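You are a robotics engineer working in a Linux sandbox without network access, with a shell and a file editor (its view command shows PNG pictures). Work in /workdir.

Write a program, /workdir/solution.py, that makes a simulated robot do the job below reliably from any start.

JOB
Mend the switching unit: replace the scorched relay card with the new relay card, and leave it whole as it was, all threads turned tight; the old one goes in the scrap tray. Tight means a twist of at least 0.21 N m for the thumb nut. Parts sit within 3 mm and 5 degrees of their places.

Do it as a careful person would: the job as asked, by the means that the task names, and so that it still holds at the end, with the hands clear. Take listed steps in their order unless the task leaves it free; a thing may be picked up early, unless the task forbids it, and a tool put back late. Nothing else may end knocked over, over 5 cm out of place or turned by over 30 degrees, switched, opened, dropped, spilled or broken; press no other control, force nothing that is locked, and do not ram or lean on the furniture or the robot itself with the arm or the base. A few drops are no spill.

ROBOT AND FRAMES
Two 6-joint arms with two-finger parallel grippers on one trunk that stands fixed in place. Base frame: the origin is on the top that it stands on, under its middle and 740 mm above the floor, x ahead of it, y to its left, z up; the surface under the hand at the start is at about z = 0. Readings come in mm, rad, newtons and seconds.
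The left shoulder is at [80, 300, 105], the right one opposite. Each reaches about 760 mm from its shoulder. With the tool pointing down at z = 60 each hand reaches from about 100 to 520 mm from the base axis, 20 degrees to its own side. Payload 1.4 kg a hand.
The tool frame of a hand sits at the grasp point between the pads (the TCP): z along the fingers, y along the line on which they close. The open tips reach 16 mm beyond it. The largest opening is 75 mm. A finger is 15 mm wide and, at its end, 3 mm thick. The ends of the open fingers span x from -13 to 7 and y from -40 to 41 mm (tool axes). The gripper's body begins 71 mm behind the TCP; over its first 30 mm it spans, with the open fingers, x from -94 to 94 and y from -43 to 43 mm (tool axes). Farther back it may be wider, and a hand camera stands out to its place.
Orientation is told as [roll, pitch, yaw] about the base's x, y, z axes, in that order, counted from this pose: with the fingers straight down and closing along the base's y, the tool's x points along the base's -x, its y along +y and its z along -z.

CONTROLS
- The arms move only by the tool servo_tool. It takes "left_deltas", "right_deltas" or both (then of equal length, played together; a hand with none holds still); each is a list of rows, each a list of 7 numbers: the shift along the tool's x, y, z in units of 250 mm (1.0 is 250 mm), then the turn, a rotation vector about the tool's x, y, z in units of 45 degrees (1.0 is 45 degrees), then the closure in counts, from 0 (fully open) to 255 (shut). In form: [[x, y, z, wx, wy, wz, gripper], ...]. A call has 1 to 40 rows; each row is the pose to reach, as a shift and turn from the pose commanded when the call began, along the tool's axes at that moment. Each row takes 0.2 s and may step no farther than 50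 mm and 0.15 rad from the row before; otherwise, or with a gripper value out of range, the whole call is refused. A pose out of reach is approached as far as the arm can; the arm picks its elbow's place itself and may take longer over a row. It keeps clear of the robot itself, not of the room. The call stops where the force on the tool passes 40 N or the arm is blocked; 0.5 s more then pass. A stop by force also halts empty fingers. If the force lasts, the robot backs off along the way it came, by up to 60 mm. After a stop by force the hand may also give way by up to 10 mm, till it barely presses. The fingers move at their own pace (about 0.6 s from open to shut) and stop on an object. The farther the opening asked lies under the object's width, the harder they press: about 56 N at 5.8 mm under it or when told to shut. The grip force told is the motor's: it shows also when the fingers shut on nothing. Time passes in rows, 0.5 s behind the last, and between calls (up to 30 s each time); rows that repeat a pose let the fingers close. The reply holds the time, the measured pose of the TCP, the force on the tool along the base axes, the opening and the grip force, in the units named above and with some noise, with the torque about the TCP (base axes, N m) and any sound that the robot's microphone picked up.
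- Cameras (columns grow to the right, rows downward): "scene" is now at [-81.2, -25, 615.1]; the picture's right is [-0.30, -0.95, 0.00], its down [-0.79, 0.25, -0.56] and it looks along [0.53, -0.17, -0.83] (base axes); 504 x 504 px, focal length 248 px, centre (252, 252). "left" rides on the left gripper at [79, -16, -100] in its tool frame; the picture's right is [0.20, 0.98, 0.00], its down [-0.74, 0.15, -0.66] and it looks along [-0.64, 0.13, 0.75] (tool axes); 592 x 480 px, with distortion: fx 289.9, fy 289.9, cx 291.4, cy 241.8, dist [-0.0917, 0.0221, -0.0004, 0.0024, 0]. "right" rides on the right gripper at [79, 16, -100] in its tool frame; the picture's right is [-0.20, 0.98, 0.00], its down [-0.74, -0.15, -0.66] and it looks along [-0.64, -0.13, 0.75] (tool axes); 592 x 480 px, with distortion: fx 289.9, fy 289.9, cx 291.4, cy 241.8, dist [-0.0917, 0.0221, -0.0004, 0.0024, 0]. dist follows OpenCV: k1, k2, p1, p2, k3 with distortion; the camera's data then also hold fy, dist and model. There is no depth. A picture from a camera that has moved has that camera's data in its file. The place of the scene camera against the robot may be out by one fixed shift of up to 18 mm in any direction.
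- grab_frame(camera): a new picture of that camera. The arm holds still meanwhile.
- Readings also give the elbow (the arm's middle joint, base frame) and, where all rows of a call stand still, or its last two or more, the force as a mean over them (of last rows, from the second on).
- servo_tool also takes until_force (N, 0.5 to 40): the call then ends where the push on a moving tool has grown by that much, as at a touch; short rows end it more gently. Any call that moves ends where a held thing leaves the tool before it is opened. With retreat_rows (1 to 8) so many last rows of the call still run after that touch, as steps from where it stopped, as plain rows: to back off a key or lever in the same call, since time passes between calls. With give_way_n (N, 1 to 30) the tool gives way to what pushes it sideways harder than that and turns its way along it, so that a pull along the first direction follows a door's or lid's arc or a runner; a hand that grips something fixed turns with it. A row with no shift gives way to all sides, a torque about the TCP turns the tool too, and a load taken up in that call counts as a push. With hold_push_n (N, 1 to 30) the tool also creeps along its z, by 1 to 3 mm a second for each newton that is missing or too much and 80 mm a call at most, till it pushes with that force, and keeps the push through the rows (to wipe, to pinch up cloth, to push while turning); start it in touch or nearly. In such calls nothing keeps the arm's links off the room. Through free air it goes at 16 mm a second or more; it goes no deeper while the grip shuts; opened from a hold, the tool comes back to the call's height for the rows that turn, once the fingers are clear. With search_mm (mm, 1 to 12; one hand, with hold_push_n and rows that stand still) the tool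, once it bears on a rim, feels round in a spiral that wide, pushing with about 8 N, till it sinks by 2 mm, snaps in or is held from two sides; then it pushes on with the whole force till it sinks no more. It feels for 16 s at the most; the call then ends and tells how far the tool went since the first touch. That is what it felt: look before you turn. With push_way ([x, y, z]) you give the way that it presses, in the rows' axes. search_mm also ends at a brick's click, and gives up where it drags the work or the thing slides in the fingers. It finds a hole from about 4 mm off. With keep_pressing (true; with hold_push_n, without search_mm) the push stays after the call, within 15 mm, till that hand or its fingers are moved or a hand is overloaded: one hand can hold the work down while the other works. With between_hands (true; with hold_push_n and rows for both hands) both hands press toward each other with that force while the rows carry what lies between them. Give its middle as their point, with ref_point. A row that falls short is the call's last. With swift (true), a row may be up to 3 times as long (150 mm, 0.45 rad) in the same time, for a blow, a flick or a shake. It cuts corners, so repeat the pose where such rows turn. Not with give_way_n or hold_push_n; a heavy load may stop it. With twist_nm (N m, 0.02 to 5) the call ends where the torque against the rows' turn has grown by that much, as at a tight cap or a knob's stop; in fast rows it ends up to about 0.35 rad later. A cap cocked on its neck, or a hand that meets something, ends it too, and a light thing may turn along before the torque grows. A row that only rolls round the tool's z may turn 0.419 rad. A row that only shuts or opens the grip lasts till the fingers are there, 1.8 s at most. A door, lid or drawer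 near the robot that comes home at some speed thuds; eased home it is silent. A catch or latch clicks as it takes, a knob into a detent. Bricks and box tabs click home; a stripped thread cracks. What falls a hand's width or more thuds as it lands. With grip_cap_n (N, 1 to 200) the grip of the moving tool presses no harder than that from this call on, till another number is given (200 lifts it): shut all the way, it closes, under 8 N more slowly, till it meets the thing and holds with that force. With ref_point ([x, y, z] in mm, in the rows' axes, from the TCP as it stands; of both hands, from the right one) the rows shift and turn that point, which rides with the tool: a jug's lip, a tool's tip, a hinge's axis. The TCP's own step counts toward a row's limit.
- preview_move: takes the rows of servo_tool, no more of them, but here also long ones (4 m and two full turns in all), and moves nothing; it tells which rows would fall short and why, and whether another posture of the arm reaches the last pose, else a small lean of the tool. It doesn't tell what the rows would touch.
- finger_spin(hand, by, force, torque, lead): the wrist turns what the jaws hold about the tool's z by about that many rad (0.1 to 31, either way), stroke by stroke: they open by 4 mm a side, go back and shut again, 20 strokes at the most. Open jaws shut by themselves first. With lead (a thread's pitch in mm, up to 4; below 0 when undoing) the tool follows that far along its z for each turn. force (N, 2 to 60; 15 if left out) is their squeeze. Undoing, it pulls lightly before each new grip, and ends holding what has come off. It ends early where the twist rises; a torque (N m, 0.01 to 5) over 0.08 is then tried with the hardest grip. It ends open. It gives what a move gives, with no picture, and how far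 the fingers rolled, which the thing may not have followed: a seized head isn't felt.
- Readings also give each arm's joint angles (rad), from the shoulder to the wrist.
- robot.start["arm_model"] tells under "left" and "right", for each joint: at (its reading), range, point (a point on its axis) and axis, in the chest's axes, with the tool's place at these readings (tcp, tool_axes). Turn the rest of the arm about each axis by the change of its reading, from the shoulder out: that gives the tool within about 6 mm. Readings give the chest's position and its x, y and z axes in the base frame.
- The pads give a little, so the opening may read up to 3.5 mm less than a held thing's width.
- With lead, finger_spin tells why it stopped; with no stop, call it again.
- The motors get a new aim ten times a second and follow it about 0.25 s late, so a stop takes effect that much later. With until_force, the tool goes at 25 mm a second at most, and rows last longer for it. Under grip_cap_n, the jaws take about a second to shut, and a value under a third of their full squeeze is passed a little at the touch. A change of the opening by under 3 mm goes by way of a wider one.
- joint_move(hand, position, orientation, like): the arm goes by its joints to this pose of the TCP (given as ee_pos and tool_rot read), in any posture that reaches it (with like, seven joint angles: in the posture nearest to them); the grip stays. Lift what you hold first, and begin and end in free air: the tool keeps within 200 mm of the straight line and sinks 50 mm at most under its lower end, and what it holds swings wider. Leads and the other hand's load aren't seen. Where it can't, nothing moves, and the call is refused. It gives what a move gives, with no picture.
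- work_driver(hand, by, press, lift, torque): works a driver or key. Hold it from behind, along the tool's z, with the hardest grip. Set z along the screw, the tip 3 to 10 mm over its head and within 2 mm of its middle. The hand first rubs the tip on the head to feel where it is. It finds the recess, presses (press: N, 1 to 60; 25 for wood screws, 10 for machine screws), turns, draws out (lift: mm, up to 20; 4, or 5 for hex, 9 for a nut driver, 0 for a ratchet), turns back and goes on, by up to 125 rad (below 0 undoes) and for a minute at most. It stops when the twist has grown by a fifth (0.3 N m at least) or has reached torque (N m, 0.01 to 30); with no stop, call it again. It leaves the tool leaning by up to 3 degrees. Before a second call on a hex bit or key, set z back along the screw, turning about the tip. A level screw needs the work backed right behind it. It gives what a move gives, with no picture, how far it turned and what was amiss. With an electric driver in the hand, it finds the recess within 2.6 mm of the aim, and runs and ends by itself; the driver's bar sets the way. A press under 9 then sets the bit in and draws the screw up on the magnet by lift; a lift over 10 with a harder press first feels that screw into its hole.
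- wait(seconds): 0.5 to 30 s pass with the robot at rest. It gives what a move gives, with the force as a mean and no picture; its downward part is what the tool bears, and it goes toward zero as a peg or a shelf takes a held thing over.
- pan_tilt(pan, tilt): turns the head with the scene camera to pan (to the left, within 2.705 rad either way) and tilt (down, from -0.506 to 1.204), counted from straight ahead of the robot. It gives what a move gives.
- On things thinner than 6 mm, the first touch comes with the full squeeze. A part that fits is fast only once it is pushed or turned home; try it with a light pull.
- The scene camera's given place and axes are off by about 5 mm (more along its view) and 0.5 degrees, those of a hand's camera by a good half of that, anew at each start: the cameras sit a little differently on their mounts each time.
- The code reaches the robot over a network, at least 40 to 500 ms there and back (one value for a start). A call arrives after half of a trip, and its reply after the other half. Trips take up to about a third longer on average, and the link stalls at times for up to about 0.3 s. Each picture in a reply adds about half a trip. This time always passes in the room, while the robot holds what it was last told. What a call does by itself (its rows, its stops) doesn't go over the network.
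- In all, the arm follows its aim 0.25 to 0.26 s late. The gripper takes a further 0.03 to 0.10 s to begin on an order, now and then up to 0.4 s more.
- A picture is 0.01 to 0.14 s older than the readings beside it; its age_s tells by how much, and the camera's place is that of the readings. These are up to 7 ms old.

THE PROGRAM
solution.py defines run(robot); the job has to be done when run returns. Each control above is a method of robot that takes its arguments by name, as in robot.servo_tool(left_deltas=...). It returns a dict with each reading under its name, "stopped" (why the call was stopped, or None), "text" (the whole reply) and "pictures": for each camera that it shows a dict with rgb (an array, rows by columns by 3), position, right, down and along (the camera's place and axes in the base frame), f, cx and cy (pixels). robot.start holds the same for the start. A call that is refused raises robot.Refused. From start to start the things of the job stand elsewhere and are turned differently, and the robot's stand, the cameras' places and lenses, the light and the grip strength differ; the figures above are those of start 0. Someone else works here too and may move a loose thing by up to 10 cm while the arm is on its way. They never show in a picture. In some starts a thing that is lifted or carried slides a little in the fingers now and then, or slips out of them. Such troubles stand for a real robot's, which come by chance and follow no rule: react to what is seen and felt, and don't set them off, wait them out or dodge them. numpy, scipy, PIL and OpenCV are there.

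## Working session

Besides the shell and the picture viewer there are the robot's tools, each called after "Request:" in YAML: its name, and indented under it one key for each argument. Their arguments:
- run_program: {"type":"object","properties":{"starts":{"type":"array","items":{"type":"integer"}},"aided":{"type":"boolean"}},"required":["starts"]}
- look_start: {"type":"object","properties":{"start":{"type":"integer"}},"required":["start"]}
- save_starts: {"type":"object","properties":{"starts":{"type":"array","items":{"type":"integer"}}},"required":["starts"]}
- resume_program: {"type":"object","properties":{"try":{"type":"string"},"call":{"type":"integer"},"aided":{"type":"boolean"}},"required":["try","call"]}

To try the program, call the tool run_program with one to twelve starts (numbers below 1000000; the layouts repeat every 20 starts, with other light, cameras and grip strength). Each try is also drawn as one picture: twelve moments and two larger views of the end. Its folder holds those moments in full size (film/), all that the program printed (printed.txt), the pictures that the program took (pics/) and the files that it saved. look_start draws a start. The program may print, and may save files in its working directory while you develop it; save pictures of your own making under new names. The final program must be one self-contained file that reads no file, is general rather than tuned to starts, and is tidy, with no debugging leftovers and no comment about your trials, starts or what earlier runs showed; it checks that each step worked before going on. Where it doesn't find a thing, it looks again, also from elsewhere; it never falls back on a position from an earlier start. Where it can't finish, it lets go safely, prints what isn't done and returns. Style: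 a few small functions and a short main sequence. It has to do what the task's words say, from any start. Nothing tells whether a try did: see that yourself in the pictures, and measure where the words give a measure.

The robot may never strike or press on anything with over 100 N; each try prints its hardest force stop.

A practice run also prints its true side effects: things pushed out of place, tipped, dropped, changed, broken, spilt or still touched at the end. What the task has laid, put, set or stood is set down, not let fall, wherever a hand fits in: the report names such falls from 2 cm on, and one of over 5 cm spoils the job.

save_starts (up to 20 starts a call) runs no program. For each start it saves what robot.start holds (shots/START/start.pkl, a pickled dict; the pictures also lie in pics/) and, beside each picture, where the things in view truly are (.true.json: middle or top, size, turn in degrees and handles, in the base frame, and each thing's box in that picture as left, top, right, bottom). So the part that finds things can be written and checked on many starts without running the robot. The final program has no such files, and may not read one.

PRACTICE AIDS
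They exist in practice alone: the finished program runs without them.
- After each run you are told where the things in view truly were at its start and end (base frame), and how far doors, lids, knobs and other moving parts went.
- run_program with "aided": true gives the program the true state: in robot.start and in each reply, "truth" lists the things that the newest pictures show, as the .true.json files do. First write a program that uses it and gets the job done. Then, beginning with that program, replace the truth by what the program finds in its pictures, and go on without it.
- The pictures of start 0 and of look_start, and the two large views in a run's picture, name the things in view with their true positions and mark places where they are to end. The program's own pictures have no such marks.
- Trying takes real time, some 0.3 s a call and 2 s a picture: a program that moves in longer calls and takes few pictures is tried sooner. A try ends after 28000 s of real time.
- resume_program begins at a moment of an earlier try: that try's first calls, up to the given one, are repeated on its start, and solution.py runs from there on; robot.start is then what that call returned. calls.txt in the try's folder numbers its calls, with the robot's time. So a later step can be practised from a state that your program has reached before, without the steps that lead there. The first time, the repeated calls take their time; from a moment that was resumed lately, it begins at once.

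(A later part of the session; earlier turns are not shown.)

```bash
cd /workdir; sed -n 375,520p solution.py; sed -n 745,800p solution.py; sed -n 1490,1516p solution.py; ls runs/047_start240 runs/047_start240/pics
```

```text
                state += narrow * best_guess(strength, narrow * slopes @ spread, weight, 0 * state)
            else:
                offsets, found = nearest_edges(edge_strength(view, pixels, normal, step, 5))
                state = self.settle(state, slopes, spread, offsets, weight, found)
            self.pose = guess @ twist(spread @ state)

    def settle(self, state, slopes, spread, offsets, weight, found):
        """Robust least squares on the edges' offsets."""
        change, J = np.zeros(6), slopes @ spread
        for scale in (2.0, 1.2, 0.8, 0.6, 0.6):
            trust = weight * found / (1 + ((offsets - J @ change) / scale) ** 2) / self.POINTS_PER_EDGE
            change = np.linalg.solve(J.T * trust @ J + np.eye(6), J.T * trust @ offsets - state)
        good = found & (np.abs(offsets - J @ change) < 1.0)
        by_axis = (weight * good) @ slopes[:, :2] ** 2 / (weight @ slopes[:, :2] ** 2 + 1)
        self.quality, self.count = min(weight[good].sum() / weight.sum(), 2 * by_axis.min()), int(good.sum())
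        self.information = slopes.T * trust @ slopes
        return state + change


class Chart:
    """The bench from above, as one view shows it. Tint and light are counted against the bench's own green."""
    CELL = 3
    GRID = np.stack(np.meshgrid(np.arange(0, 630, CELL), np.arange(-660, 660, CELL), [0], indexing="ij"), -1)[:, :, 0]

    def __init__(self, view):
        self.view = view
        self.rays = carry(inv(view.place), self.GRID)
        pixels = view.pixels(self.rays.reshape(-1, 3)).reshape(*self.GRID.shape[:2], 2)
        fingers = render(view.foreground, self.rays.reshape(-1, 3))[1].reshape(self.GRID.shape[:2]) == 0
        self.tones, self.in_view = view.sample(pixels), view.shows(pixels) & ~fingers
        aim = view.K[:2, 2] * (1, 0.5 if view.foreground else 1)
        self.middle = view.on_level([aim], 0)[0, :2].clip((60, -600), (570, 600))
        shade, hue = self.tones[..., 0], self.tones[..., 1:] / np.maximum(self.tones[..., :1], 1)
        green = self.in_view & (hue[..., 0] < -0.1) & (np.abs(self.GRID).max(-1) < 420)
        green |= not green.any()
        self.bench_hue = np.median(hue[green], axis=0)
        self.tint, self.light = hue - self.bench_hue, self.in_view * shade / np.median(shade[green])

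    def cells(self, points):
        return np.rint((points[..., :2] - self.GRID[0, 0, :2]) / self.CELL).astype(np.int32)

    def outline(self, shape, T):
        """The cells behind the shape's corners."""
        eye, points = self.view.place[:3, 3], carry(T, shape.corners)
        return self.cells(eye + (points - eye) * eye[2] / np.maximum(eye[2] - points[:, 2:], 20))

    def hidden(self, scene):
        mask = np.zeros(self.GRID.shape[:2], np.uint8)
        for shape, T in scene:
            cv2.fillConvexPoly(mask, cv2.convexHull(self.outline(shape, T)[:, ::-1].copy()), 1)
        return mask > 0

    def bare(self):
        return np.pad(ndimage.median_filter((norm(self.tint) < 0.15) & (self.light > 0.55), 3)[1:-1, 1:-1], 1)

    def tinted(self, tint):
        along, across = np.moveaxis(self.tint @ np.array([tint, (-tint[1], tint[0])]).T / norm(tint) ** 2, -1, 0)
        return (along > 0.5) & (np.abs(across) < 0.12 * (along + 1 / norm(tint))) & (self.light > 0.2)

    def black(self):
        return self.in_view & (self.light < 0.55) & (norm(self.tint + self.bench_hue) < 0.3)

    def patches(self, cells, scene):
        """The middles of the patches that these cells form outside the scene's shapes."""
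        cells = cells & ~ndimage.binary_dilation(self.hidden(scene), iterations=2)
        labels, count = ndimage.label(ndimage.uniform_filter(cells.astype(float), 7) > 0.35)
        return [self.GRID[labels == label + 1].mean(0) for label in range(count)]

    def overlap(self, cells, scene):
        """How well the first shape of the scene and a patch of these cells cover each other."""
        near = ndimage.binary_dilation(self.hidden(scene[:1]), iterations=8) & self.in_view
        if not near.any():
            return 0
        owner, marked = render(self.view.staged(scene), self.rays[near])[1], cells[near]
        return np.sum(marked & (owner == 0)) / (1 + np.sum(marked & (owner < 0) | (owner == 0)))

    def veil(self, shape, scene):
        """How well and where a clear oblong shows best, by the paler green of the bench under it."""
        paleness = cv2.blur(-self.tint @ self.bench_hue / norm(self.bench_hue) ** 2, (2, 2))
        votes = np.interp(paleness, [0.08, 0.22, 0.55, 0.7], [-0.5, 0.5, 0.5, 0])
        votes *= (self.light > 0.45) & ~self.hidden(scene)
        window, found = self.GRID[:91, :91] - self.GRID[45, 45], []
        for yaw in range(0, 180, 6):
            beyond = (np.abs(carry(pose(yaw=-yaw), window)) - shape.corners.max(0))[..., :2].max(-1)
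            inside, rim = beyond <= 2, (2 < beyond) & (beyond < 17)
            score = cv2.filter2D(votes, -1, inside / inside.sum() - rim / rim.sum(), borderType=cv2.BORDER_CONSTANT)
            found.append((score.max(), pose(*self.GRID.reshape(-1, 3)[score.argmax()], yaw)))
        return max(found, key=first)

    def sides(self):
        """How far the bench reaches to the right and to the left."""
        across = self.GRID[0, ndimage.binary_opening(self.bare(), iterations=2).sum(0) > 15, 1]
        return across.min(), across.max()

    def likeness(self, shape, whole, T):
        """For each cell, how much it looks as if the shape, a part of the whole, stood there, turned as in T."""
        outline, origin = self.outline(shape, T), self.cells(T[:3, 3])
        low, high = np.maximum(outline.min(0) - 4, 0), outline.max(0) + 5
        window = np.s_[low[0]:high[0], low[1]:high[1]]
        rays = self.rays[window]
        colour, owner, _ = render([(shape, inv(self.view.place) @ T)], rays.reshape(-1, 3))
        pattern = cv2.GaussianBlur(colour.reshape(rays.shape).astype(np.float32) @ OPPONENT, (0, 0), 1)
        own = owner.reshape(rays.shape[:2]) == 0
        mask = own | ndimage.binary_dilation(own, iterations=4) & ~self.hidden([(whole, T)])[window]
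        padded = cv2.copyMakeBorder(self.tones, origin[0] - low[0], high[0] - origin[0],
                                    origin[1] - low[1], high[1] - origin[1], cv2.BORDER_REFLECT)
        score = cv2.matchTemplate(padded, pattern, cv2.TM_CCOEFF_NORMED, mask=mask.astype(np.uint8))
        return np.where(np.abs(score) <= 1, score, 0)[:self.GRID.shape[0], :self.GRID.shape[1]]

    def likeliest(self, shape, whole, poses, allowed):
        """The best likeness of the shape on the allowed cells, and its pose there."""
        scores = np.array([self.likeness(shape, whole, T) for T in poses]) * allowed
        turn, *cell = np.unravel_index(scores.argmax(), scores.shape)
        return scores.max(), pose(*self.GRID[tuple(cell)], yaw_of(poses[turn]))


# ---------------------------------------------------------------- arms

JOINTS = [0, 1, 3, 4, 5, 6]
DOWN = pose(pitch=180)


class Trouble(Exception):
    """A step that could not be done."""


class Arm:
    """An arm's kinematics, with a model, learnt from sightings, of how its true pose departs from its readings."""
    SPREAD = np.r_[[11, 11, 3, 1.5, 1.5, 1], np.tile([1.5, 1.5, 1.5, 0.5, 0.5, 0.5], 6), [1, 1, 1, 2, 2, 4]]
    NOISE = np.array([0.8, 0.8, 0.6, 0.3, 0.3, 0.2])

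    def __init__(self, model, chest):
        self.at, self.point, self.axis, limits = (
            np.array(model[key], float)[JOINTS] for key in ("at", "point", "axis", "range"))
        self.low, self.high = limits[:, 0] + 0.04, limits[:, 1] - 0.04
        self.chest, self.tool = pose(*chest), pose(*model["tcp"])
        self.tool[:3, :3] = Rotation.from_matrix(np.transpose(model["tool_axes"])).as_matrix()
        self.foot = carry(self.chest, self.point[0])[:2]
        self.normal, self.evidence = np.eye(len(self.SPREAD)), np.zeros(len(self.SPREAD))
        self.errors = np.zeros(len(self.SPREAD))
        self.last_seen, self.residue = np.zeros(6), np.zeros(6)

    def chain(self, q):
        """The pose that is read at these joint angles, and its slopes by each link's errors and by the joints."""
        T, frames = self.chest, []
        for point, axis, angle in zip(self.point, self.axis, q - self.at):
                for T in turned]

    def offset(self, goal):
        """The part's step from the goal, or from the pose like it that lies nearest."""
        step = min((gap(T, self.pose) for T in self.alike(goal)), key=norm)
        return step * [1, 1, 1, 1, 1, not self.round]

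    def proud(self, goal):
        """How far the corner that is raised most stands over where it would be at the goal."""
        return np.max(carry(self.pose, self.shape.corners)[:, 2] - carry(goal, self.shape.corners)[:, 2])

    def lose(self, how):
        self.lost = True
        raise Trouble(f"the {self.name} {how}")


class Job:
    def __init__(self, robot):
        self.robot, self.chart = robot, Chart(View(robot.start["pictures"]["scene"]))
        self.sides, self.black_at_first, self.viewpoints = self.chart.sides(), None, []
        self.hands = [Hand(robot, side, self.sides) for side in ("left", "right")]
        self.unit = Thing("switching unit", unit_pieces())
        self.tray = Thing("scrap tray", tray_pieces(), period=180, tint=RED_TINT)
        self.leaflet = Thing("leaflet", leaflet_pieces(265), berth=20)
        ends = (("left", 1), ("right", -1))
        grips = [((0, 0, NUT_GRIP), yaw, 28.5) for yaw in range(0, 360, 30)]
        self.nuts = [Part(f"{side} thumb nut", nut_pieces(), pose(0, end * STUD_Y, 72), 16, grips,
                          period=30, tint=RED_TINT) for side, end in ends]
        grips = [((0, 45 * end, 0.7), -90 * end, 56) for _, end in ends]
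        self.guard = Part("guard", guard_pieces(), pose(z=64), 24, grips, period=180, clear=True)
        grips = [((0, 0, 13), yaw, 23.5) for yaw in (-90, 90)] + [((0, 0, 17), yaw, 38) for yaw in (0, 180)]
        self.plugs = [Part(f"{side} link plug", plug_pieces(), pose(0, end * 52, 37), 10, grips,
                           period=180, tint=GREEN_TINT) for side, end in ends]
        grips = [((2, 0, 11), yaw, 28) for yaw in (-90, 90)] + [((2, 0, 16.5), yaw, 53) for yaw in (0, 180)]
        self.old_card = Part("scorched relay card", card_pieces(scorched=True), pose(z=30), 9, grips, tint=ORANGE_TINT)
        self.new_card = Part("new relay card", card_pieces(), pose(z=30), 9, grips, tint=ORANGE_TINT)
        self.fitted = [self.old_card, *self.plugs, self.guard, *self.nuts]
        self.things = [self.unit, self.tray, self.leaflet, self.new_card, *self.fitted]

    def home(self, part):
        return self.unit.pose @ part.seat

    def seated(self, part):
        step = part.offset(self.home(part))
        in_place = norm(step[:2]) < 5 and abs(step[2]) < part.entry and tilt_of(part.pose) < 15
        return in_place and not part.lost and not self.holder(part)

    def holder(self, part):
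        return next((hand for hand in self.hands if hand.load is part), None)

    def nearest_hand(self, T):
        return min(self.hands, key=lambda hand: norm(T[:2, 3] - hand.arm.foot))

    def known(self, *but):
        return [thing for thing in self.things if thing.pose is not None and thing not in but]

            goals = part.stood(part.spot, hanging, 45) if tilt_of(hanging) > 40 else part.alike(part.spot)
            set_down(job, hand, pick(job, part, goals).goal)
    job.rest()


def persist(job, step, *what):
    """Does a step, starting it anew after a mishap, every other time with empty hands. Tells whether it is done."""
    for failures in range(8):
        try:
            if failures in (2, 4, 6):
                clear_hands(job)
            step(job, *what)
            return True
        except (Trouble, job.robot.Refused) as trouble:
            print(f"Mishap: {trouble}.")
    return False


def run(robot):
    job = Job(robot)
    steps = steps_of(job)
    while steps and persist(job, *steps[0][1:]):
        steps.pop(0)
    undone = [step[0] for step in steps]
    if not persist(job, clear_hands):
        undone.append("clearing the hands")
    print("Not done: " + "; ".join(undone) if undone else "The switching unit is mended.")
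runs/047_start240:
film
film.png
pics
printed.txt
solution.py

runs/047_start240/pics:
000_left.json
000_left.png
000_right.json
000_right.png
000_scene.json
000_scene.png
```

Request:
save_starts:
  starts: [240]

```text
shots/240: start.pkl, pics/000_scene.true.json, pics/000_right.true.json, pics/000_left.true.json
```

View /workdir/runs/047_start240/pics/000_scene.png

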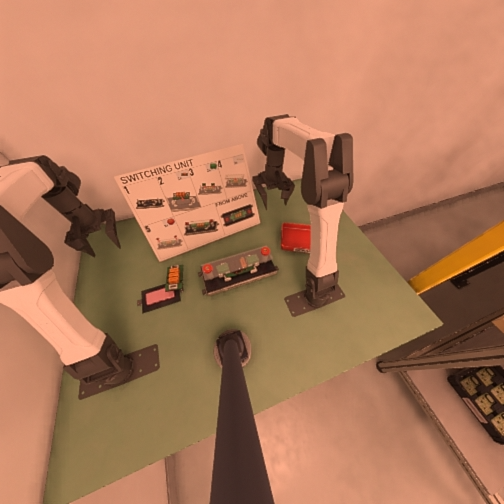

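```bash
cd /workdir; sed -n 1,374p solution.py
```

```text
"""Mends the switching unit: opens it, swaps the scorched relay card for the new one and closes it again.

The arms' readings are too coarse for this work, so each hand is guided by its own camera: shape models of
the unit and of its parts are fitted to the edges in the picture. Lengths are in mm, poses are 4 x 4 matrices.
"""
from collections import namedtuple

import cv2
import numpy as np
from scipy import ndimage
from scipy.spatial import ConvexHull
from scipy.spatial.transform import Rotation


# ---------------------------------------------------------------- poses

def pose(x=0.0, y=0.0, z=0.0, yaw=0.0, pitch=0.0, roll=0.0):
    """Pose from a place and from angles in degrees."""
    T = np.eye(4)
    T[:3, :3] = Rotation.from_euler("xyz", [roll, pitch, yaw], degrees=True).as_matrix()
    T[:3, 3] = x, y, z
    return T


def twist(step):
    """Pose from a shift and a rotation vector in degrees."""
    T = np.eye(4)
    T[:3, :3] = cv2.Rodrigues(np.radians(step[3:6]))[0]
    T[:3, 3] = step[:3]
    return T


def untwist(T):
    return np.r_[T[:3, 3], Rotation.from_matrix(T[:3, :3]).as_rotvec(degrees=True)]


def inv(T):
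    return np.linalg.inv(T)


def carry(T, points):
    return np.asarray(points, float) @ T[:3, :3].T + T[:3, 3]


def gap(A, B):
    """Shift and turn, along the outer axes, that lead from pose A to pose B."""
    return np.r_[B[:3, 3] - A[:3, 3], untwist(B @ inv(A))[3:]]


def moved(T, step):
    """The pose shifted and turned about its own origin, along the outer axes."""
    out = twist(np.r_[step, np.zeros(6 - len(step))])
    out[:3, :3] = out[:3, :3] @ T[:3, :3]
    out[:3, 3] += T[:3, 3]
    return out


def raised(T, height):
    return moved(T, [0, 0, height])


def yaw_of(T):
    return np.degrees(np.arctan2(-T[0, 1], T[1, 1]))


def tilt_of(T):
    return np.degrees(np.arccos(np.clip(T[2, 2], -1, 1)))


def wrapped(angle, period=360):
    return (angle + period / 2) % period - period / 2


def axes_change(frame, T):
    """Turns a small step along the axes of frame into the same step along those of T."""
    return np.array([untwist(inv(T) @ frame @ twist(step) @ inv(frame) @ T) for step in 0.01 * np.eye(6)]).T / 0.01


def norm(vector):
    return np.linalg.norm(vector, axis=-1)


def first(entry):
    return entry[0]


# ---------------------------------------------------------------- shapes

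def box(xs, ys, zs):
    return np.array([(x, y, z) for x in xs for y in ys for z in zs], float)


def bevelled(xs, ys, zs, bevel):
    spans = np.array([xs, ys, zs], float)
    return np.vstack([box(*spans + np.outer(1 - full, [bevel, -bevel])) for full in np.eye(3)])


def disc(x, y, radius, zs, sides=24):
    angles = np.arange(sides) * 2 * np.pi / sides
    return np.array([(x + radius * np.cos(a), y + radius * np.sin(a), z) for a in angles for z in zs])


class Shape:
    """Convex pieces, each given as (corners, colour, weight of its outline), with points along their edges."""

    def __init__(self, pieces, spacing=2.0, clear=False):
        self.clear = clear
        self.colours = np.array([colour for _, colour, _ in pieces], float)
        self.corners = np.vstack([corners for corners, _, _ in pieces])
        planes, marks = [], []
        for index, (corners, _, weight) in enumerate(pieces):
            hull = ConvexHull(corners)
            planes.append(np.unique(hull.equations.round(6), axis=0))
            for i, j in [(i, j) for i, near in enumerate(hull.neighbors) for j in near if i < j and weight]:
                face, other = hull.equations[[i, j], :3]
                if face @ other < 0.9999:
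                    a, b = corners[np.intersect1d(hull.simplices[i], hull.simplices[j])]
                    count = max(1, round(norm(b - a) / spacing))
                    edge = np.r_[(b - a) / norm(b - a), face, other, index, weight]
                    marks += [np.r_[a + (b - a) * (k + 0.5) / count, edge] for k in range(count)]
        self.planes = np.vstack(planes).astype(np.float32)
        self.starts = np.cumsum([0] + [len(p) for p in planes[:-1]])
        self.marks = np.array(marks).reshape(-1, 14)

    def outline(self, eye):
        """Points, directions, piece numbers and weights along the pieces' outlines as seen from eye."""
        m = self.marks
        sight = m[:, :3] - eye
        m = m[(np.sum(sight * m[:, 6:9], 1) < 0) != (np.sum(sight * m[:, 9:12], 1) < 0)]
        return m[:, :3], m[:, 3:6], m[:, 12].astype(int), m[:, 13]

    def cast(self, eye, rays):
        """Depth and number of the first piece that each ray meets."""
        slope = rays.astype(np.float32) @ self.planes[:, :3].T + np.float32(1e-9)
        depth = -(self.planes[:, :3] @ eye + self.planes[:, 3]).astype(np.float32) / slope
        enter = np.maximum.reduceat(np.where(slope < 0, depth, 0), self.starts, axis=1)
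        leave = np.minimum.reduceat(np.where(slope > 0, depth, np.inf), self.starts, axis=1)
        enter[enter >= leave] = np.inf
        return enter.min(1), enter.argmin(1)

    def clearance(self, points):
        """About how far the nearest of the points stays from the shape."""
        return np.maximum.reduceat(points @ self.planes[:, :3].T + self.planes[:, 3], self.starts, axis=1).min()


BENCH, BLACK, WHITE, STEEL, GLASS = (120, 155, 120), (42, 42, 50), (210, 205, 200), (150, 148, 140), (156, 156, 159)
RED, BRASS, GREEN, ORANGE = (200, 55, 45), (200, 170, 80), (49, 132, 73), (220, 150, 55)
SOOT, SHADE, FINGER = (45, 35, 30), (30, 35, 35), (62, 62, 60)
RED_TINT, GREEN_TINT, ORANGE_TINT = (1.45, 0.52), (-0.55, 0.08), (0.87, 0.66)  # departures from the bench's hue
STUD_Y, STUD_TOP, TRAY_FLOOR, NUT_GRIP = 98, 85, 4, 4.2
TIP = 14.8  # the fingertips' reach beyond the TCP


def placed(pieces, T):
    return [(carry(T, corners), colour, weight) for corners, colour, weight in pieces]


def unit_pieces():
    """The bare unit, long side along y: base, plate, pillars, studs, sockets and corner brackets."""
    pieces = [(box((-53.3, 53.3), (-123.3, 123.3), (0, 20.3)), STEEL, 0),
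              (box((-52.3, 52.3), (-122.3, 122.3), (20.3, 23.8)), BLACK, 1)]
    for end in (-1, 1):
        pieces += [(disc(0, end * STUD_Y, 10, (23.8, 64)), STEEL, 0.7),
                   (disc(0, end * STUD_Y, 4, (64, STUD_TOP), 12), STEEL, 0.5),
                   (box((-12.3, 12.3), (end * 57.2, end * 71), (23.8, 43.1)), WHITE, 1)]
        for side in (-1, 1):
            pieces += [(box((side * 32.5, side * 28.1), (end * 36.2, end * 55.4), (23.8, 34.5)), WHITE, 1),
                       (box((side * 32.5, side * 14.1), (end * 51, end * 55.4), (23.8, 34.5)), WHITE, 1)]
    return pieces


def card_pieces(scorched=False):
    """A relay card: the board with its notch, three relays with their chips, and two sockets."""
    board = (((-27.2, 20.2), (-50.1, 50.1)), ((20.2, 27.2), (-50.1, -30.2)), ((20.2, 27.2), (-18, 50.1)))
    socket = (((-12, 12), (0, 1.75)), ((-12, 12), (12.05, 13.8)), ((-12, -10.25), (0, 13.8)), ((10.25, 12), (0, 13.8)))
    pieces = [(box(xs, ys, zs), colour, 1) for zs, colour in (((0, 5.9), SHADE), ((5.9, 7.3), GREEN))
              for xs, ys in board]
    for y in (-19.1, 0, 19.1):
        colour = SOOT if scorched and y >= 0 else ORANGE
        pieces += [(bevelled((-12, 16.1), (y - 7.45, y + 7.45), (7.3, 23.2), 0.85), colour, 1),
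                   (box((-22.9, -18), (y - 2.4, y + 3.2), (7.3, 8.2)), BLACK, 0 if scorched else 1)]
    for y in (-47, 33.2):
        pieces += [(box(xs, y + np.array(ys), (7.3, 13.4)), WHITE, 1) for xs, ys in socket]
    return pieces + [(disc(0, 8, 25, (7.3, 7.4)), SOOT, 0)] * scorched


def plug_pieces():
    body = [(bevelled((-11.75, 11.75), (-19.1, 19.1), (6.5, 26), 1.5), GREEN, 1)]
    tongues = [(box((-9, 9), (y - 3.5, y + 3.5), (0, 6.5)), GREEN, 0.5) for y in (-12, 12)]
    return body + tongues + [(disc(x, y, 2.05, (26, 26.1), 10), STEEL, 1) for x in (-6, 0, 6) for y in (-12, 12)]


def guard_pieces():
    return [(box((-28, 28), (-116, 116), (0, 8)), GLASS, 1)]


def nut_pieces():
    return [(disc(0, 0, 14.3, (4.3, 14), 36), RED, 1), (disc(0, 0, 10.8, (0, 4.3)), RED, 0.3),
            *[(disc(0, 0, 6, zs), BRASS, 1) for zs in ((-0.1, 0), (14, 14.1))],
            *[(disc(0, 0, 4.2, zs), SOOT, 0.5) for zs in ((-0.2, -0.1), (14.1, 14.2))]]


def tray_pieces():
    rim = [(58, 78), (53, 83), (-53, 83), (-58, 78), (-58, -78), (-53, -83), (53, -83), (58, -78)]
    posts = [box((x - 2, x + 2), (y - 2, y + 2), (0, 30)) for x, y in rim]
    walls = [(np.vstack([posts[k - 1], posts[k]]), RED, 1) for k in range(len(rim))]
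    return walls + [(np.vstack(posts).clip(max=(99, 99, TRAY_FLOOR)), RED, 0)]


def leaflet_pieces(height):
    """The leaflet, which leans back, and the room under it, up to this height."""
    return [(np.vstack([box((0.58 * z, 0.58 * height + 4), (-211, 211), (z,)) for z in (0, height)]), WHITE, 1)]


def finger_pieces(opening, sign):
    """The two fingers and the gripper's body in the tool's frame; the hands are mirror images."""
    pieces = []
    for side, root, thickness, slope in ((sign, -49.3, 23.1, 0.898), (-sign, -54.4, 25.4, 0.848)):
        levels = [(TIP, 6.03, 0.1, 2.89), (-10.7, 5.56, 0.66, 7.75), (root, 6.1, 3.6, thickness),
                  (-58, 6.1, 3.9, thickness), (-72, 6.1, 3.9, thickness)]
        rings = [box((front, -5.69 - slope * (TIP - z)), side * (opening / 2 + np.array([inner, outer])), (z,))
                 for z, front, inner, outer in levels]
        pieces += [(np.vstack(rings[k:k + 2]), FINGER, weight) for k, weight in enumerate((3, 1, 0.5, 0))]
    return pieces + [(box((-90, 8), (-62, 62), (-110, -64)), FINGER, 0)]


def gripper_points(width, sign):
    """Points over the fingers as they shut on this width, the body, the camera and the wrist, in the tool's frame."""
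    tip = box((-6, 6), width / 2 + np.linspace(0, 12, 4), (TIP,))
    root = box((-94, 6), width / 2 + np.linspace(3, 34, 4), (-58,))
    finger = np.linspace(tip, root, 12).reshape(-1, 3)
    body = box(np.linspace(-94, 10, 5), np.linspace(-62, 62, 5), (-68,))
    camera, wrist = box((45, 75, 105), sign * np.array([-15, 16, 45]), (-80,)), disc(0, 0, 35, (-130, -190), 6)
    return np.vstack([finger, finger * (1, -1, 1), body, camera, wrist])


# ---------------------------------------------------------------- fitting shapes to pictures

OPPONENT = np.array([[0.25, 0.25, 0.25], [1, -1, 0], [0.4, 0.4, -0.8]], np.float32).T
HAZE = 0.35  # how much a clear thing veils what is behind it


class View:
    """One picture with its lens. Poses here are in the camera's frame."""

    def __init__(self, picture):
        self.rgb = np.asarray(picture["rgb"])
        self.tones = cv2.GaussianBlur(self.rgb.astype(np.float32), (0, 0), 0.6) @ OPPONENT
        fx, fy = picture["f"], picture.get("fy", picture["f"])
        self.K = np.array([[fx, 0, picture["cx"]], [0, fy, picture["cy"]], [0, 0, 1]])
        self.dist = np.array(picture.get("dist", np.zeros(5)), float)
        self.told = pose(*picture["position"])
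        self.told[:3, :3] = Rotation.from_matrix(np.c_[picture["right"], picture["down"], picture["along"]]).as_matrix()
        self.place, self.foreground = self.told, []
        self.shows_unit = self.shows_load = False

    def pixels(self, points):
        k1, k2, p1, p2, k3 = self.dist
        x, y = np.clip(points[:, :2] / np.maximum(points[:, 2:], 1e-3), -9, 9).T
        r2 = x * x + y * y
        radial = 1 + r2 * (k1 + r2 * (k2 + r2 * k3))
        bent = np.c_[x * radial + 2 * p1 * x * y + p2 * (r2 + 2 * x * x),
                     y * radial + p1 * (r2 + 2 * y * y) + 2 * p2 * x * y]
        return bent * np.diag(self.K)[:2] + self.K[:2, 2]

    def rays(self, pixels):
        flat = cv2.undistortPoints(np.array(pixels, float).reshape(-1, 1, 2), self.K, self.dist)[:, 0]
        return np.c_[flat, np.ones(len(flat))]

    def shows(self, pixels, margin=3):
        return np.all((pixels > margin) & (pixels < np.array(self.rgb.shape[1::-1]) - 1 - margin), axis=-1)

    def sample(self, pixels):
        pixels = pixels.astype(np.float32)
        return cv2.remap(self.tones, pixels[..., 0], pixels[..., 1], cv2.INTER_CUBIC, borderMode=cv2.BORDER_REPLICATE)

    def staged(self, scene):
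        """Shapes with their poses in the base frame, as they stand before the camera behind the fingers."""
        return [(shape, inv(self.place) @ T) for shape, T in scene] + self.foreground

    def on_level(self, pixels, height):
        """Where the pixels' rays meet a level plane, in the base frame."""
        rays = self.rays(pixels) @ self.place[:3, :3].T
        return self.place[:3, 3] + rays * (height - self.place[2, 3]) / np.minimum(rays[:, 2:], -1e-3)


def render(scene, rays):
    """Colour, shape number and piece number seen along each ray; scene lists (shape, pose)."""
    depth, colour = np.full(len(rays), 1e9), np.tile(np.array(BENCH, float), (len(rays), 1))
    owner, piece = np.full(len(rays), -1), np.full(len(rays), -1)
    for number, (shape, T) in sorted(enumerate(scene), key=lambda entry: entry[1][0].clear):
        reach, which = shape.cast(inv(T)[:3, 3], rays @ T[:3, :3])
        near = reach < depth
        colour[near] += (shape.colours[which[near]] - colour[near]) * (HAZE if shape.clear else 1)
        if number == 0 or not shape.clear:
            depth[near], owner[near], piece[near] = reach[near], number, which[near]
    return colour, owner, piece


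def expected_edges(view, shape, T, others):
    """The outline points that should show as edges: points, pixels, normals, steps in tone and weights."""
    points, along, piece, weight = shape.outline(inv(T)[:3, 3])
    pixels = view.pixels(carry(T, points))
    normal = (view.pixels(carry(T, points + 0.2 * along)) - pixels)[:, ::-1] * [1, -1]
    weight = weight * np.clip(norm(normal) / 0.3, 0, 1)
    normal /= norm(normal)[:, None] + 1e-9
    keep = np.flatnonzero(view.shows(pixels) & (weight > 0.02))
    step = np.zeros((len(points), 3))
    if len(keep):
        sides = [render([(shape, T)] + others, view.rays(pixels[keep] + way * normal[keep])) for way in (-1.5, 1.5)]
        own = [(owner == 0) & (which == piece[keep]) for _, owner, which in sides]
        step[keep] = (sides[1][0] - sides[0][0]) @ OPPONENT
        cover = np.min([s.cast(inv(P)[:3, 3], view.rays(pixels[keep]) @ P[:3, :3])[0]
                        for s, P in [(shape, T)] + others if s is shape or not s.clear], axis=0)
        keep = keep[(own[0] != own[1]) & (norm(step[keep]) > 12) & (cover > carry(T, points[keep])[:, 2] - 2)]
    return points[keep], pixels[keep], normal[keep], step[keep], weight[keep]


def edge_strength(view, pixels, normal, step, span):
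    """For each point, how well the picture shows its step in tone at each whole pixel along its normal."""
    line = pixels[:, None] + np.arange(-span - 1, span + 2)[:, None] * normal[:, None]
    tones = np.mean([view.sample(line + k * (normal[:, ::-1] * [1, -1])[:, None]) for k in (-1, 0, 1)], axis=0)
    change = tones[:, 2:] - tones[:, :-2]
    strength = np.maximum(np.sum(change * (step / norm(step)[:, None])[:, None], 2), 0)
    return strength * (strength / (norm(change) + 1e-3)) / (0.4 * norm(step)[:, None] + 8)


def best_guess(strength, slopes, weight, offset):
    """The change of pose, in units of its spread, that lays most of the points on edges."""
    random, span = np.random.default_rng(0), strength.shape[1] // 2
    rows = random.permutation(len(weight))[:250]
    strength, slopes, weight = np.minimum(strength[rows], 0.6), slopes[rows], weight[rows] / weight[rows].sum()
    best = np.zeros((1, slopes.shape[1]))
    for scatter in (1.0, 0.45, 0.25, 0.12, 0.06):
        blur = max(0.7, scatter * span / 10)
        table = ndimage.gaussian_filter1d(ndimage.maximum_filter1d(strength, 1 + 2 * int(blur), axis=1), blur, axis=1)
        jitter = scatter * random.normal(size=(1500, best.shape[1]))
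        tries = np.vstack([best, best[np.arange(1500) % len(best)] + jitter])
        columns = np.clip(np.rint(tries @ slopes.T).astype(int) + span, 0, 2 * span)
        score = table[np.arange(len(rows)), columns] @ weight - 0.003 * np.sum((tries + offset) ** 2, 1)
        best = tries[np.argsort(-score)[:25]]
    return best[0]


def nearest_edges(strength):
    """For each point the offset of the edge that lies nearest, and whether there is one."""
    span = strength.shape[1] // 2
    left, middle, right = strength[:, :-2], strength[:, 1:-1], strength[:, 2:]
    offsets = np.arange(1 - span, span) + 0.5 * (right - left) / np.maximum(2 * middle - left - right, 1e-6)
    merit = np.where((middle >= left) & (middle > right) & (middle > 0.15), middle / (1 + (offsets / 2.5) ** 2), 0)
    column = merit.argmax(1)
    found = merit.max(1) > 0
    return np.where(found, offsets[np.arange(len(column)), column], span), found


class Fit:
    """A shape's pose in a view. spread tells how far the guess may be off, along and about the shape's own axes."""
    POINTS_PER_EDGE = 9  # so many points share their error

    def __init__(self, view, shape, guess, spread, others=(), searches=2):
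        spread = np.diag(np.array(spread, float)) if np.ndim(spread) == 1 else spread
        self.pose, self.quality, self.count, self.information = guess, 0.0, 0, np.zeros((6, 6))
        state = np.zeros(6)
        for turn in range(searches + 3):
            points, pixels, normal, step, weight = expected_edges(view, shape, self.pose, list(others))
            if len(points) < 10:
                self.quality = 0.0
                return
            slopes = np.array([np.sum((view.pixels(carry(self.pose @ twist(d), points)) - pixels) * normal, 1)
                               for d in 0.01 * np.eye(6)]).T / 0.01
            if turn < searches:
                narrow = 0.4 ** turn
                span = int(np.clip(2.5 * narrow * np.median(norm(slopes @ spread)), 5, 60))
                strength = edge_strength(view, pixels, normal, step, span)
```

```bash
cd /workdir; sed -n 520,745p solution.py
```

```text
        for point, axis, angle in zip(self.point, self.axis, q - self.at):
            turn = twist(np.r_[point, np.degrees(angle) * axis])
            frames.append((T[:3, :3], carry(T, point)))
            turn[:3, 3] -= turn[:3, :3] @ point
            T = T @ turn
        T = T @ self.tool
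        links = np.zeros((7, 6, 6))
        for link, (R, origin) in zip(links, frames + [(T[:3, :3], T[:3, 3])]):
            x, y, z = np.radians(T[:3, 3] - origin)
            link[:3, :3] = link[3:, 3:] = R
            link[:3, 3:] = np.array([[0, z, -y], [-z, 0, x], [y, -x, 0]]) @ R
        return T, np.hstack([*links, np.einsum("jab,jb->aj", links[:6, :, 3:], self.axis)])

    def read_pose(self, q):
        return self.chain(q)[0]

    def elbow(self, q):
        point = self.point[2]
        for origin, axis, angle in zip(self.point[1::-1], self.axis[1::-1], (q - self.at)[1::-1]):
            point = origin + Rotation.from_rotvec(angle * axis).apply(point - origin)
        return carry(self.chest, point)

    def departure(self, q, slopes):
        """The step from the read pose to the true one. Near the last sighting, what the model left over counts too."""
        return slopes @ self.errors + self.residue * np.exp(-np.sum((q - self.last_seen) ** 2) / 0.5)

    def true_pose(self, q, read=None):
        T, slopes = self.chain(q)
        return moved(T if read is None else read, self.departure(q, slopes))

    def doubt(self, q):
        """Covariance of the true pose."""
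        slopes = self.chain(q)[1] * self.SPREAD
        return slopes @ np.linalg.solve(self.normal, slopes.T) + np.diag(self.NOISE ** 2)

    def learn(self, q, read, seen, information):
        rows = self.chain(q)[1] * self.SPREAD
        weighted = rows.T @ inv(inv(information + 1e-6 * np.eye(6)) + np.diag(self.NOISE ** 2))
        self.normal += weighted @ rows
        self.evidence += weighted @ gap(read, seen)
        scaled = np.linalg.solve(self.normal, self.evidence)
        self.errors, self.last_seen, self.residue = scaled * self.SPREAD, q, gap(read, seen) - rows @ scaled

    def bearing(self, T):
        return np.degrees(np.arctan2(*(T[:2, 3] - self.foot)[::-1]))

    def solve(self, target, q=None):
        """Joint angles for a true pose, leaning the tool if need be, and by how much they miss (mm and degrees)."""
        weights = np.array([1, 1, 1, 0.3, 0.3, 0.6])
        if q is None:
            bearing = self.bearing(target)
            roll = wrapped(yaw_of(target) - bearing)
            q = np.radians([bearing * self.axis[0, 2], 17, 86, 75, 90, roll * self.axis[5, 2]])
        q = q.clip(self.low, self.high)
        for _ in range(40):
            T, slopes = self.chain(q)
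            miss = gap(moved(T, self.departure(q, slopes)), target)
            J, free = slopes[:, -6:] * weights[:, None], np.ones(6, bool)
            for _ in range(3):
                usable = J * free
                step = np.radians(np.linalg.solve(usable.T @ usable + 1e-3 * np.eye(6), usable.T @ (miss * weights)))
                free &= ~((q <= self.low) & (step < 0) | (q >= self.high) & (step > 0))
            if np.abs(step).max() < 1e-4:
                break
            q = np.clip(q + step * min(1, 0.3 / np.abs(step).max()), self.low, self.high)
        return q, norm(miss)


class Hand:
    """One arm with its gripper and camera. Targets are true poses of the TCP.
    At its retreat the hand is out of the other's way and of the scene camera's sight, but still over the bench."""
    ROW_UNITS = np.array([250, 250, 250, 45, 45, 45])
    TRAVEL_LEVEL = STUD_TOP + 19

    def __init__(self, robot, side, bench_ends):
        self.robot, self.side, self.sign = robot, side, 1 if side == "left" else -1
        self.arm = Arm(robot.start["arm_model"][side], robot.start["chest position"])
        self.reply, self.width, self.resting = robot.start, 75, False
        self.load, self.hold, self.trail, self.mishaps, self.heard = None, None, [], [], ""
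        room = np.clip(self.arm.foot[1] + 170 * self.sign, bench_ends[0] + 170, bench_ends[1] - 170) - self.arm.foot[1]
        self.retreat = pose(*self.arm.foot, 170, np.degrees(np.arcsin(room / 230))) @ pose(230) @ DOWN
        view = View(robot.start["pictures"][side])
        self.mount = inv(Fit(view, self.fingers(), inv(view.told) @ self.read, [3, 2, 3, 0.3, 0.3, 0.3]).pose)

    def reading(self, name):
        return np.array(self.reply[f"{self.side}_{name}"])

    def fingers(self):
        return Shape(finger_pieces(self.reading("opening"), self.sign))

    @property
    def q(self):
        return self.reading("joint angles")[JOINTS]

    @property
    def read(self):
        return pose(*self.reading("ee_pos"), *np.degrees(self.reading("tool_rot"))[::-1]) @ DOWN

    @property
    def pose(self):
        return self.arm.true_pose(self.q, self.read)

    def way(self, q0, q1, pace):
        """True poses, each with a posture near it, along a straight way that is bent round the arm's own foot."""
        A, B = self.arm.true_pose(q0), self.arm.true_pose(q1)
        step = gap(A, B)
        nearest = min(230, norm(A[:2, 3] - self.arm.foot), norm(B[:2, 3] - self.arm.foot))
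        count = int(max(norm(step[:3]) / pace, norm(step[3:]) / 6, np.abs(q1 - q0)[[0, 5]].sum() / 0.12)) + 1
        for share in np.arange(1, count + 1) / count:
            q = q0 + share * (q1 - q0)
            T = self.arm.true_pose(q)
            T[:3, 3] = A[:3, 3] + share * step[:3]
            outward = T[:2, 3] - self.arm.foot
            T[:2, 3] = self.arm.foot + outward * max(1, nearest / norm(outward))
            yield T, q

    def play(self, path, widths=None, **options):
        """Follows read poses, as steps from the present one. Returns why the arm stopped early, if it did."""
        start, rows = self.read, []
        for A, B, width in zip([start] + path, path, widths or [self.width] * len(path)):
            way = gap(A, B)
            count = int(max(norm(way[:3]) / 48, norm(way[3:]) / 8.2) / (3 if options.get("swift") else 1)) + 1
            rows += [(moved(A, way * (k + 1) / count), width) for k in range(count)]
        self.resting, self.width = False, rows[-1][1]
        for done in range(0, len(rows), 40):
            batch = rows[done:done + 40]
            deltas = [[*untwist(inv(start) @ T) / self.ROW_UNITS, round(255 * (1 - width / 75))] for T, width in batch]
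            self.reply = self.robot.servo_tool(**{f"{self.side}_deltas": deltas}, **options)
            self.heard += str(self.reply.get("heard") or "")
            self.follow_load()
            if self.reply["stopped"]:
                break
            start = batch[-1][0]
        return self.reply["stopped"]

    def follow_load(self):
        if self.load:
            self.load.pose = self.pose @ self.hold
            if self.reading("opening") < 4:
                part, self.load = self.load, None
                part.lose("slipped out of the fingers")

    def move(self, *targets, pace=30, **options):
        postures = [self.q] + [self.arm.solve(T)[0] for T in targets]
        way = [point for q0, q1 in zip(postures, postures[1:]) for point in self.way(q0, q1, pace)]
        self.trail = [self.read] + [self.arm.read_pose(self.arm.solve(T, q)[0]) for T, q in way]
        return self.play(self.trail[1:], **options)

    def fail(self, what, where=None):
        """Ends the step, and keeps the pose in mind so that the next try takes another."""
        self.mishaps.append(self.pose if where is None else where)
        raise Trouble(f"the {self.side} hand {what}")

    def back_off(self, path, target):
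        self.play(path if self.load else path + [raised(path[-1], 30)])
        self.fail("was held up on its way", target)

    def pass_through(self, *targets, pace=30):
        """Moves through the targets. If the arm is held up, it backs off the way it came."""
        if self.move(*targets, pace=pace) or norm(gap(self.pose, targets[-1])[:3]) > 25:
            self.back_off(self.trail[np.argmin([norm(gap(self.read, T)) for T in self.trail])::-1][:7], targets[-1])

    def go(self, target, within=0.8, pace=15):
        """Moves through free air, and makes up for what the soft arm falls short by."""
        misses = []
        for _ in range(3):
            self.pass_through(target, pace=pace)
            misses.append(gap(self.pose, target))
            if norm(misses[-1]) < within:
                return
        if norm(misses[-1][:3]) > 9:
            self.back_off([moved(self.read, -sum(misses))], target)

    def aloft(self, T):
        """The pose over T at which the fingers and their load pass over everything on the bench."""
        points = [gripper_points(0, self.sign)] + ([carry(self.hold, self.load.shape.corners)] if self.load else [])
        return raised(T, self.TRAVEL_LEVEL - carry(T, np.vstack(points))[:, 2].min())

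    def travel(self, target):
        """Goes up, then across to the pose aloft of the target."""
        level = max(T[2, 3] for T in (self.pose, self.aloft(self.pose), self.aloft(target)))
        self.pass_through(raised(self.pose, level - self.pose[2, 3]), self.aloft(target))

    def jaws(self, width, **options):
        self.play([self.read], [min(width, 75)], **options)

    def rest(self):
        if not self.resting:
            self.pass_through(self.aloft(self.pose), self.retreat)
            self.resting = True


# ---------------------------------------------------------------- the things of the job

class Thing:
    """Something on the bench. period is the turn after which it looks the same, berth how far the gripper keeps off."""

    def __init__(self, name, pieces, period=360, tint=None, clear=False, berth=4):
        self.name, self.period, self.tint, self.berth = name, period, tint, berth
        self.shape, self.pose = Shape(pieces, clear=clear), None

    def alike(self, T):
        return [T @ pose(yaw=yaw) for yaw in range(0, 360, self.period)]


class Part(Thing):
    """A part of the unit. seat is its pose in the unit, entry the height over it at which it is free,
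    and each grip gives the place of the fingertips, the tool's yaw and the part's width there."""

    def __init__(self, name, pieces, seat, entry, grips, **looks):
        super().__init__(name, pieces, **looks)
        self.seat, self.entry, self.grips, self.round = seat, entry, grips, self.period < 90
        self.spot, self.lost = None, False
        size = self.shape.corners.max(0)
        self.middle = (0, 0, 0.6 * size[2])
        self.footprint = box(np.linspace(-size[0], size[0], 3), np.linspace(-size[1], size[1], 9), (0,))

    @property
    def tipped(self):
        return tilt_of(self.pose) > 45

    def stood(self, spot, attitude, step):
        """The part in this attitude, resting on the spot and turned all round in steps of so many degrees."""
        turned = [spot @ pose(yaw=yaw) @ attitude for yaw in range(0, 360, step)]
        return [moved(T, spot[:3, 3] - [*carry(T, self.middle)[:2], carry(T, self.shape.corners)[:, 2].min()])
                for T in turned]
```

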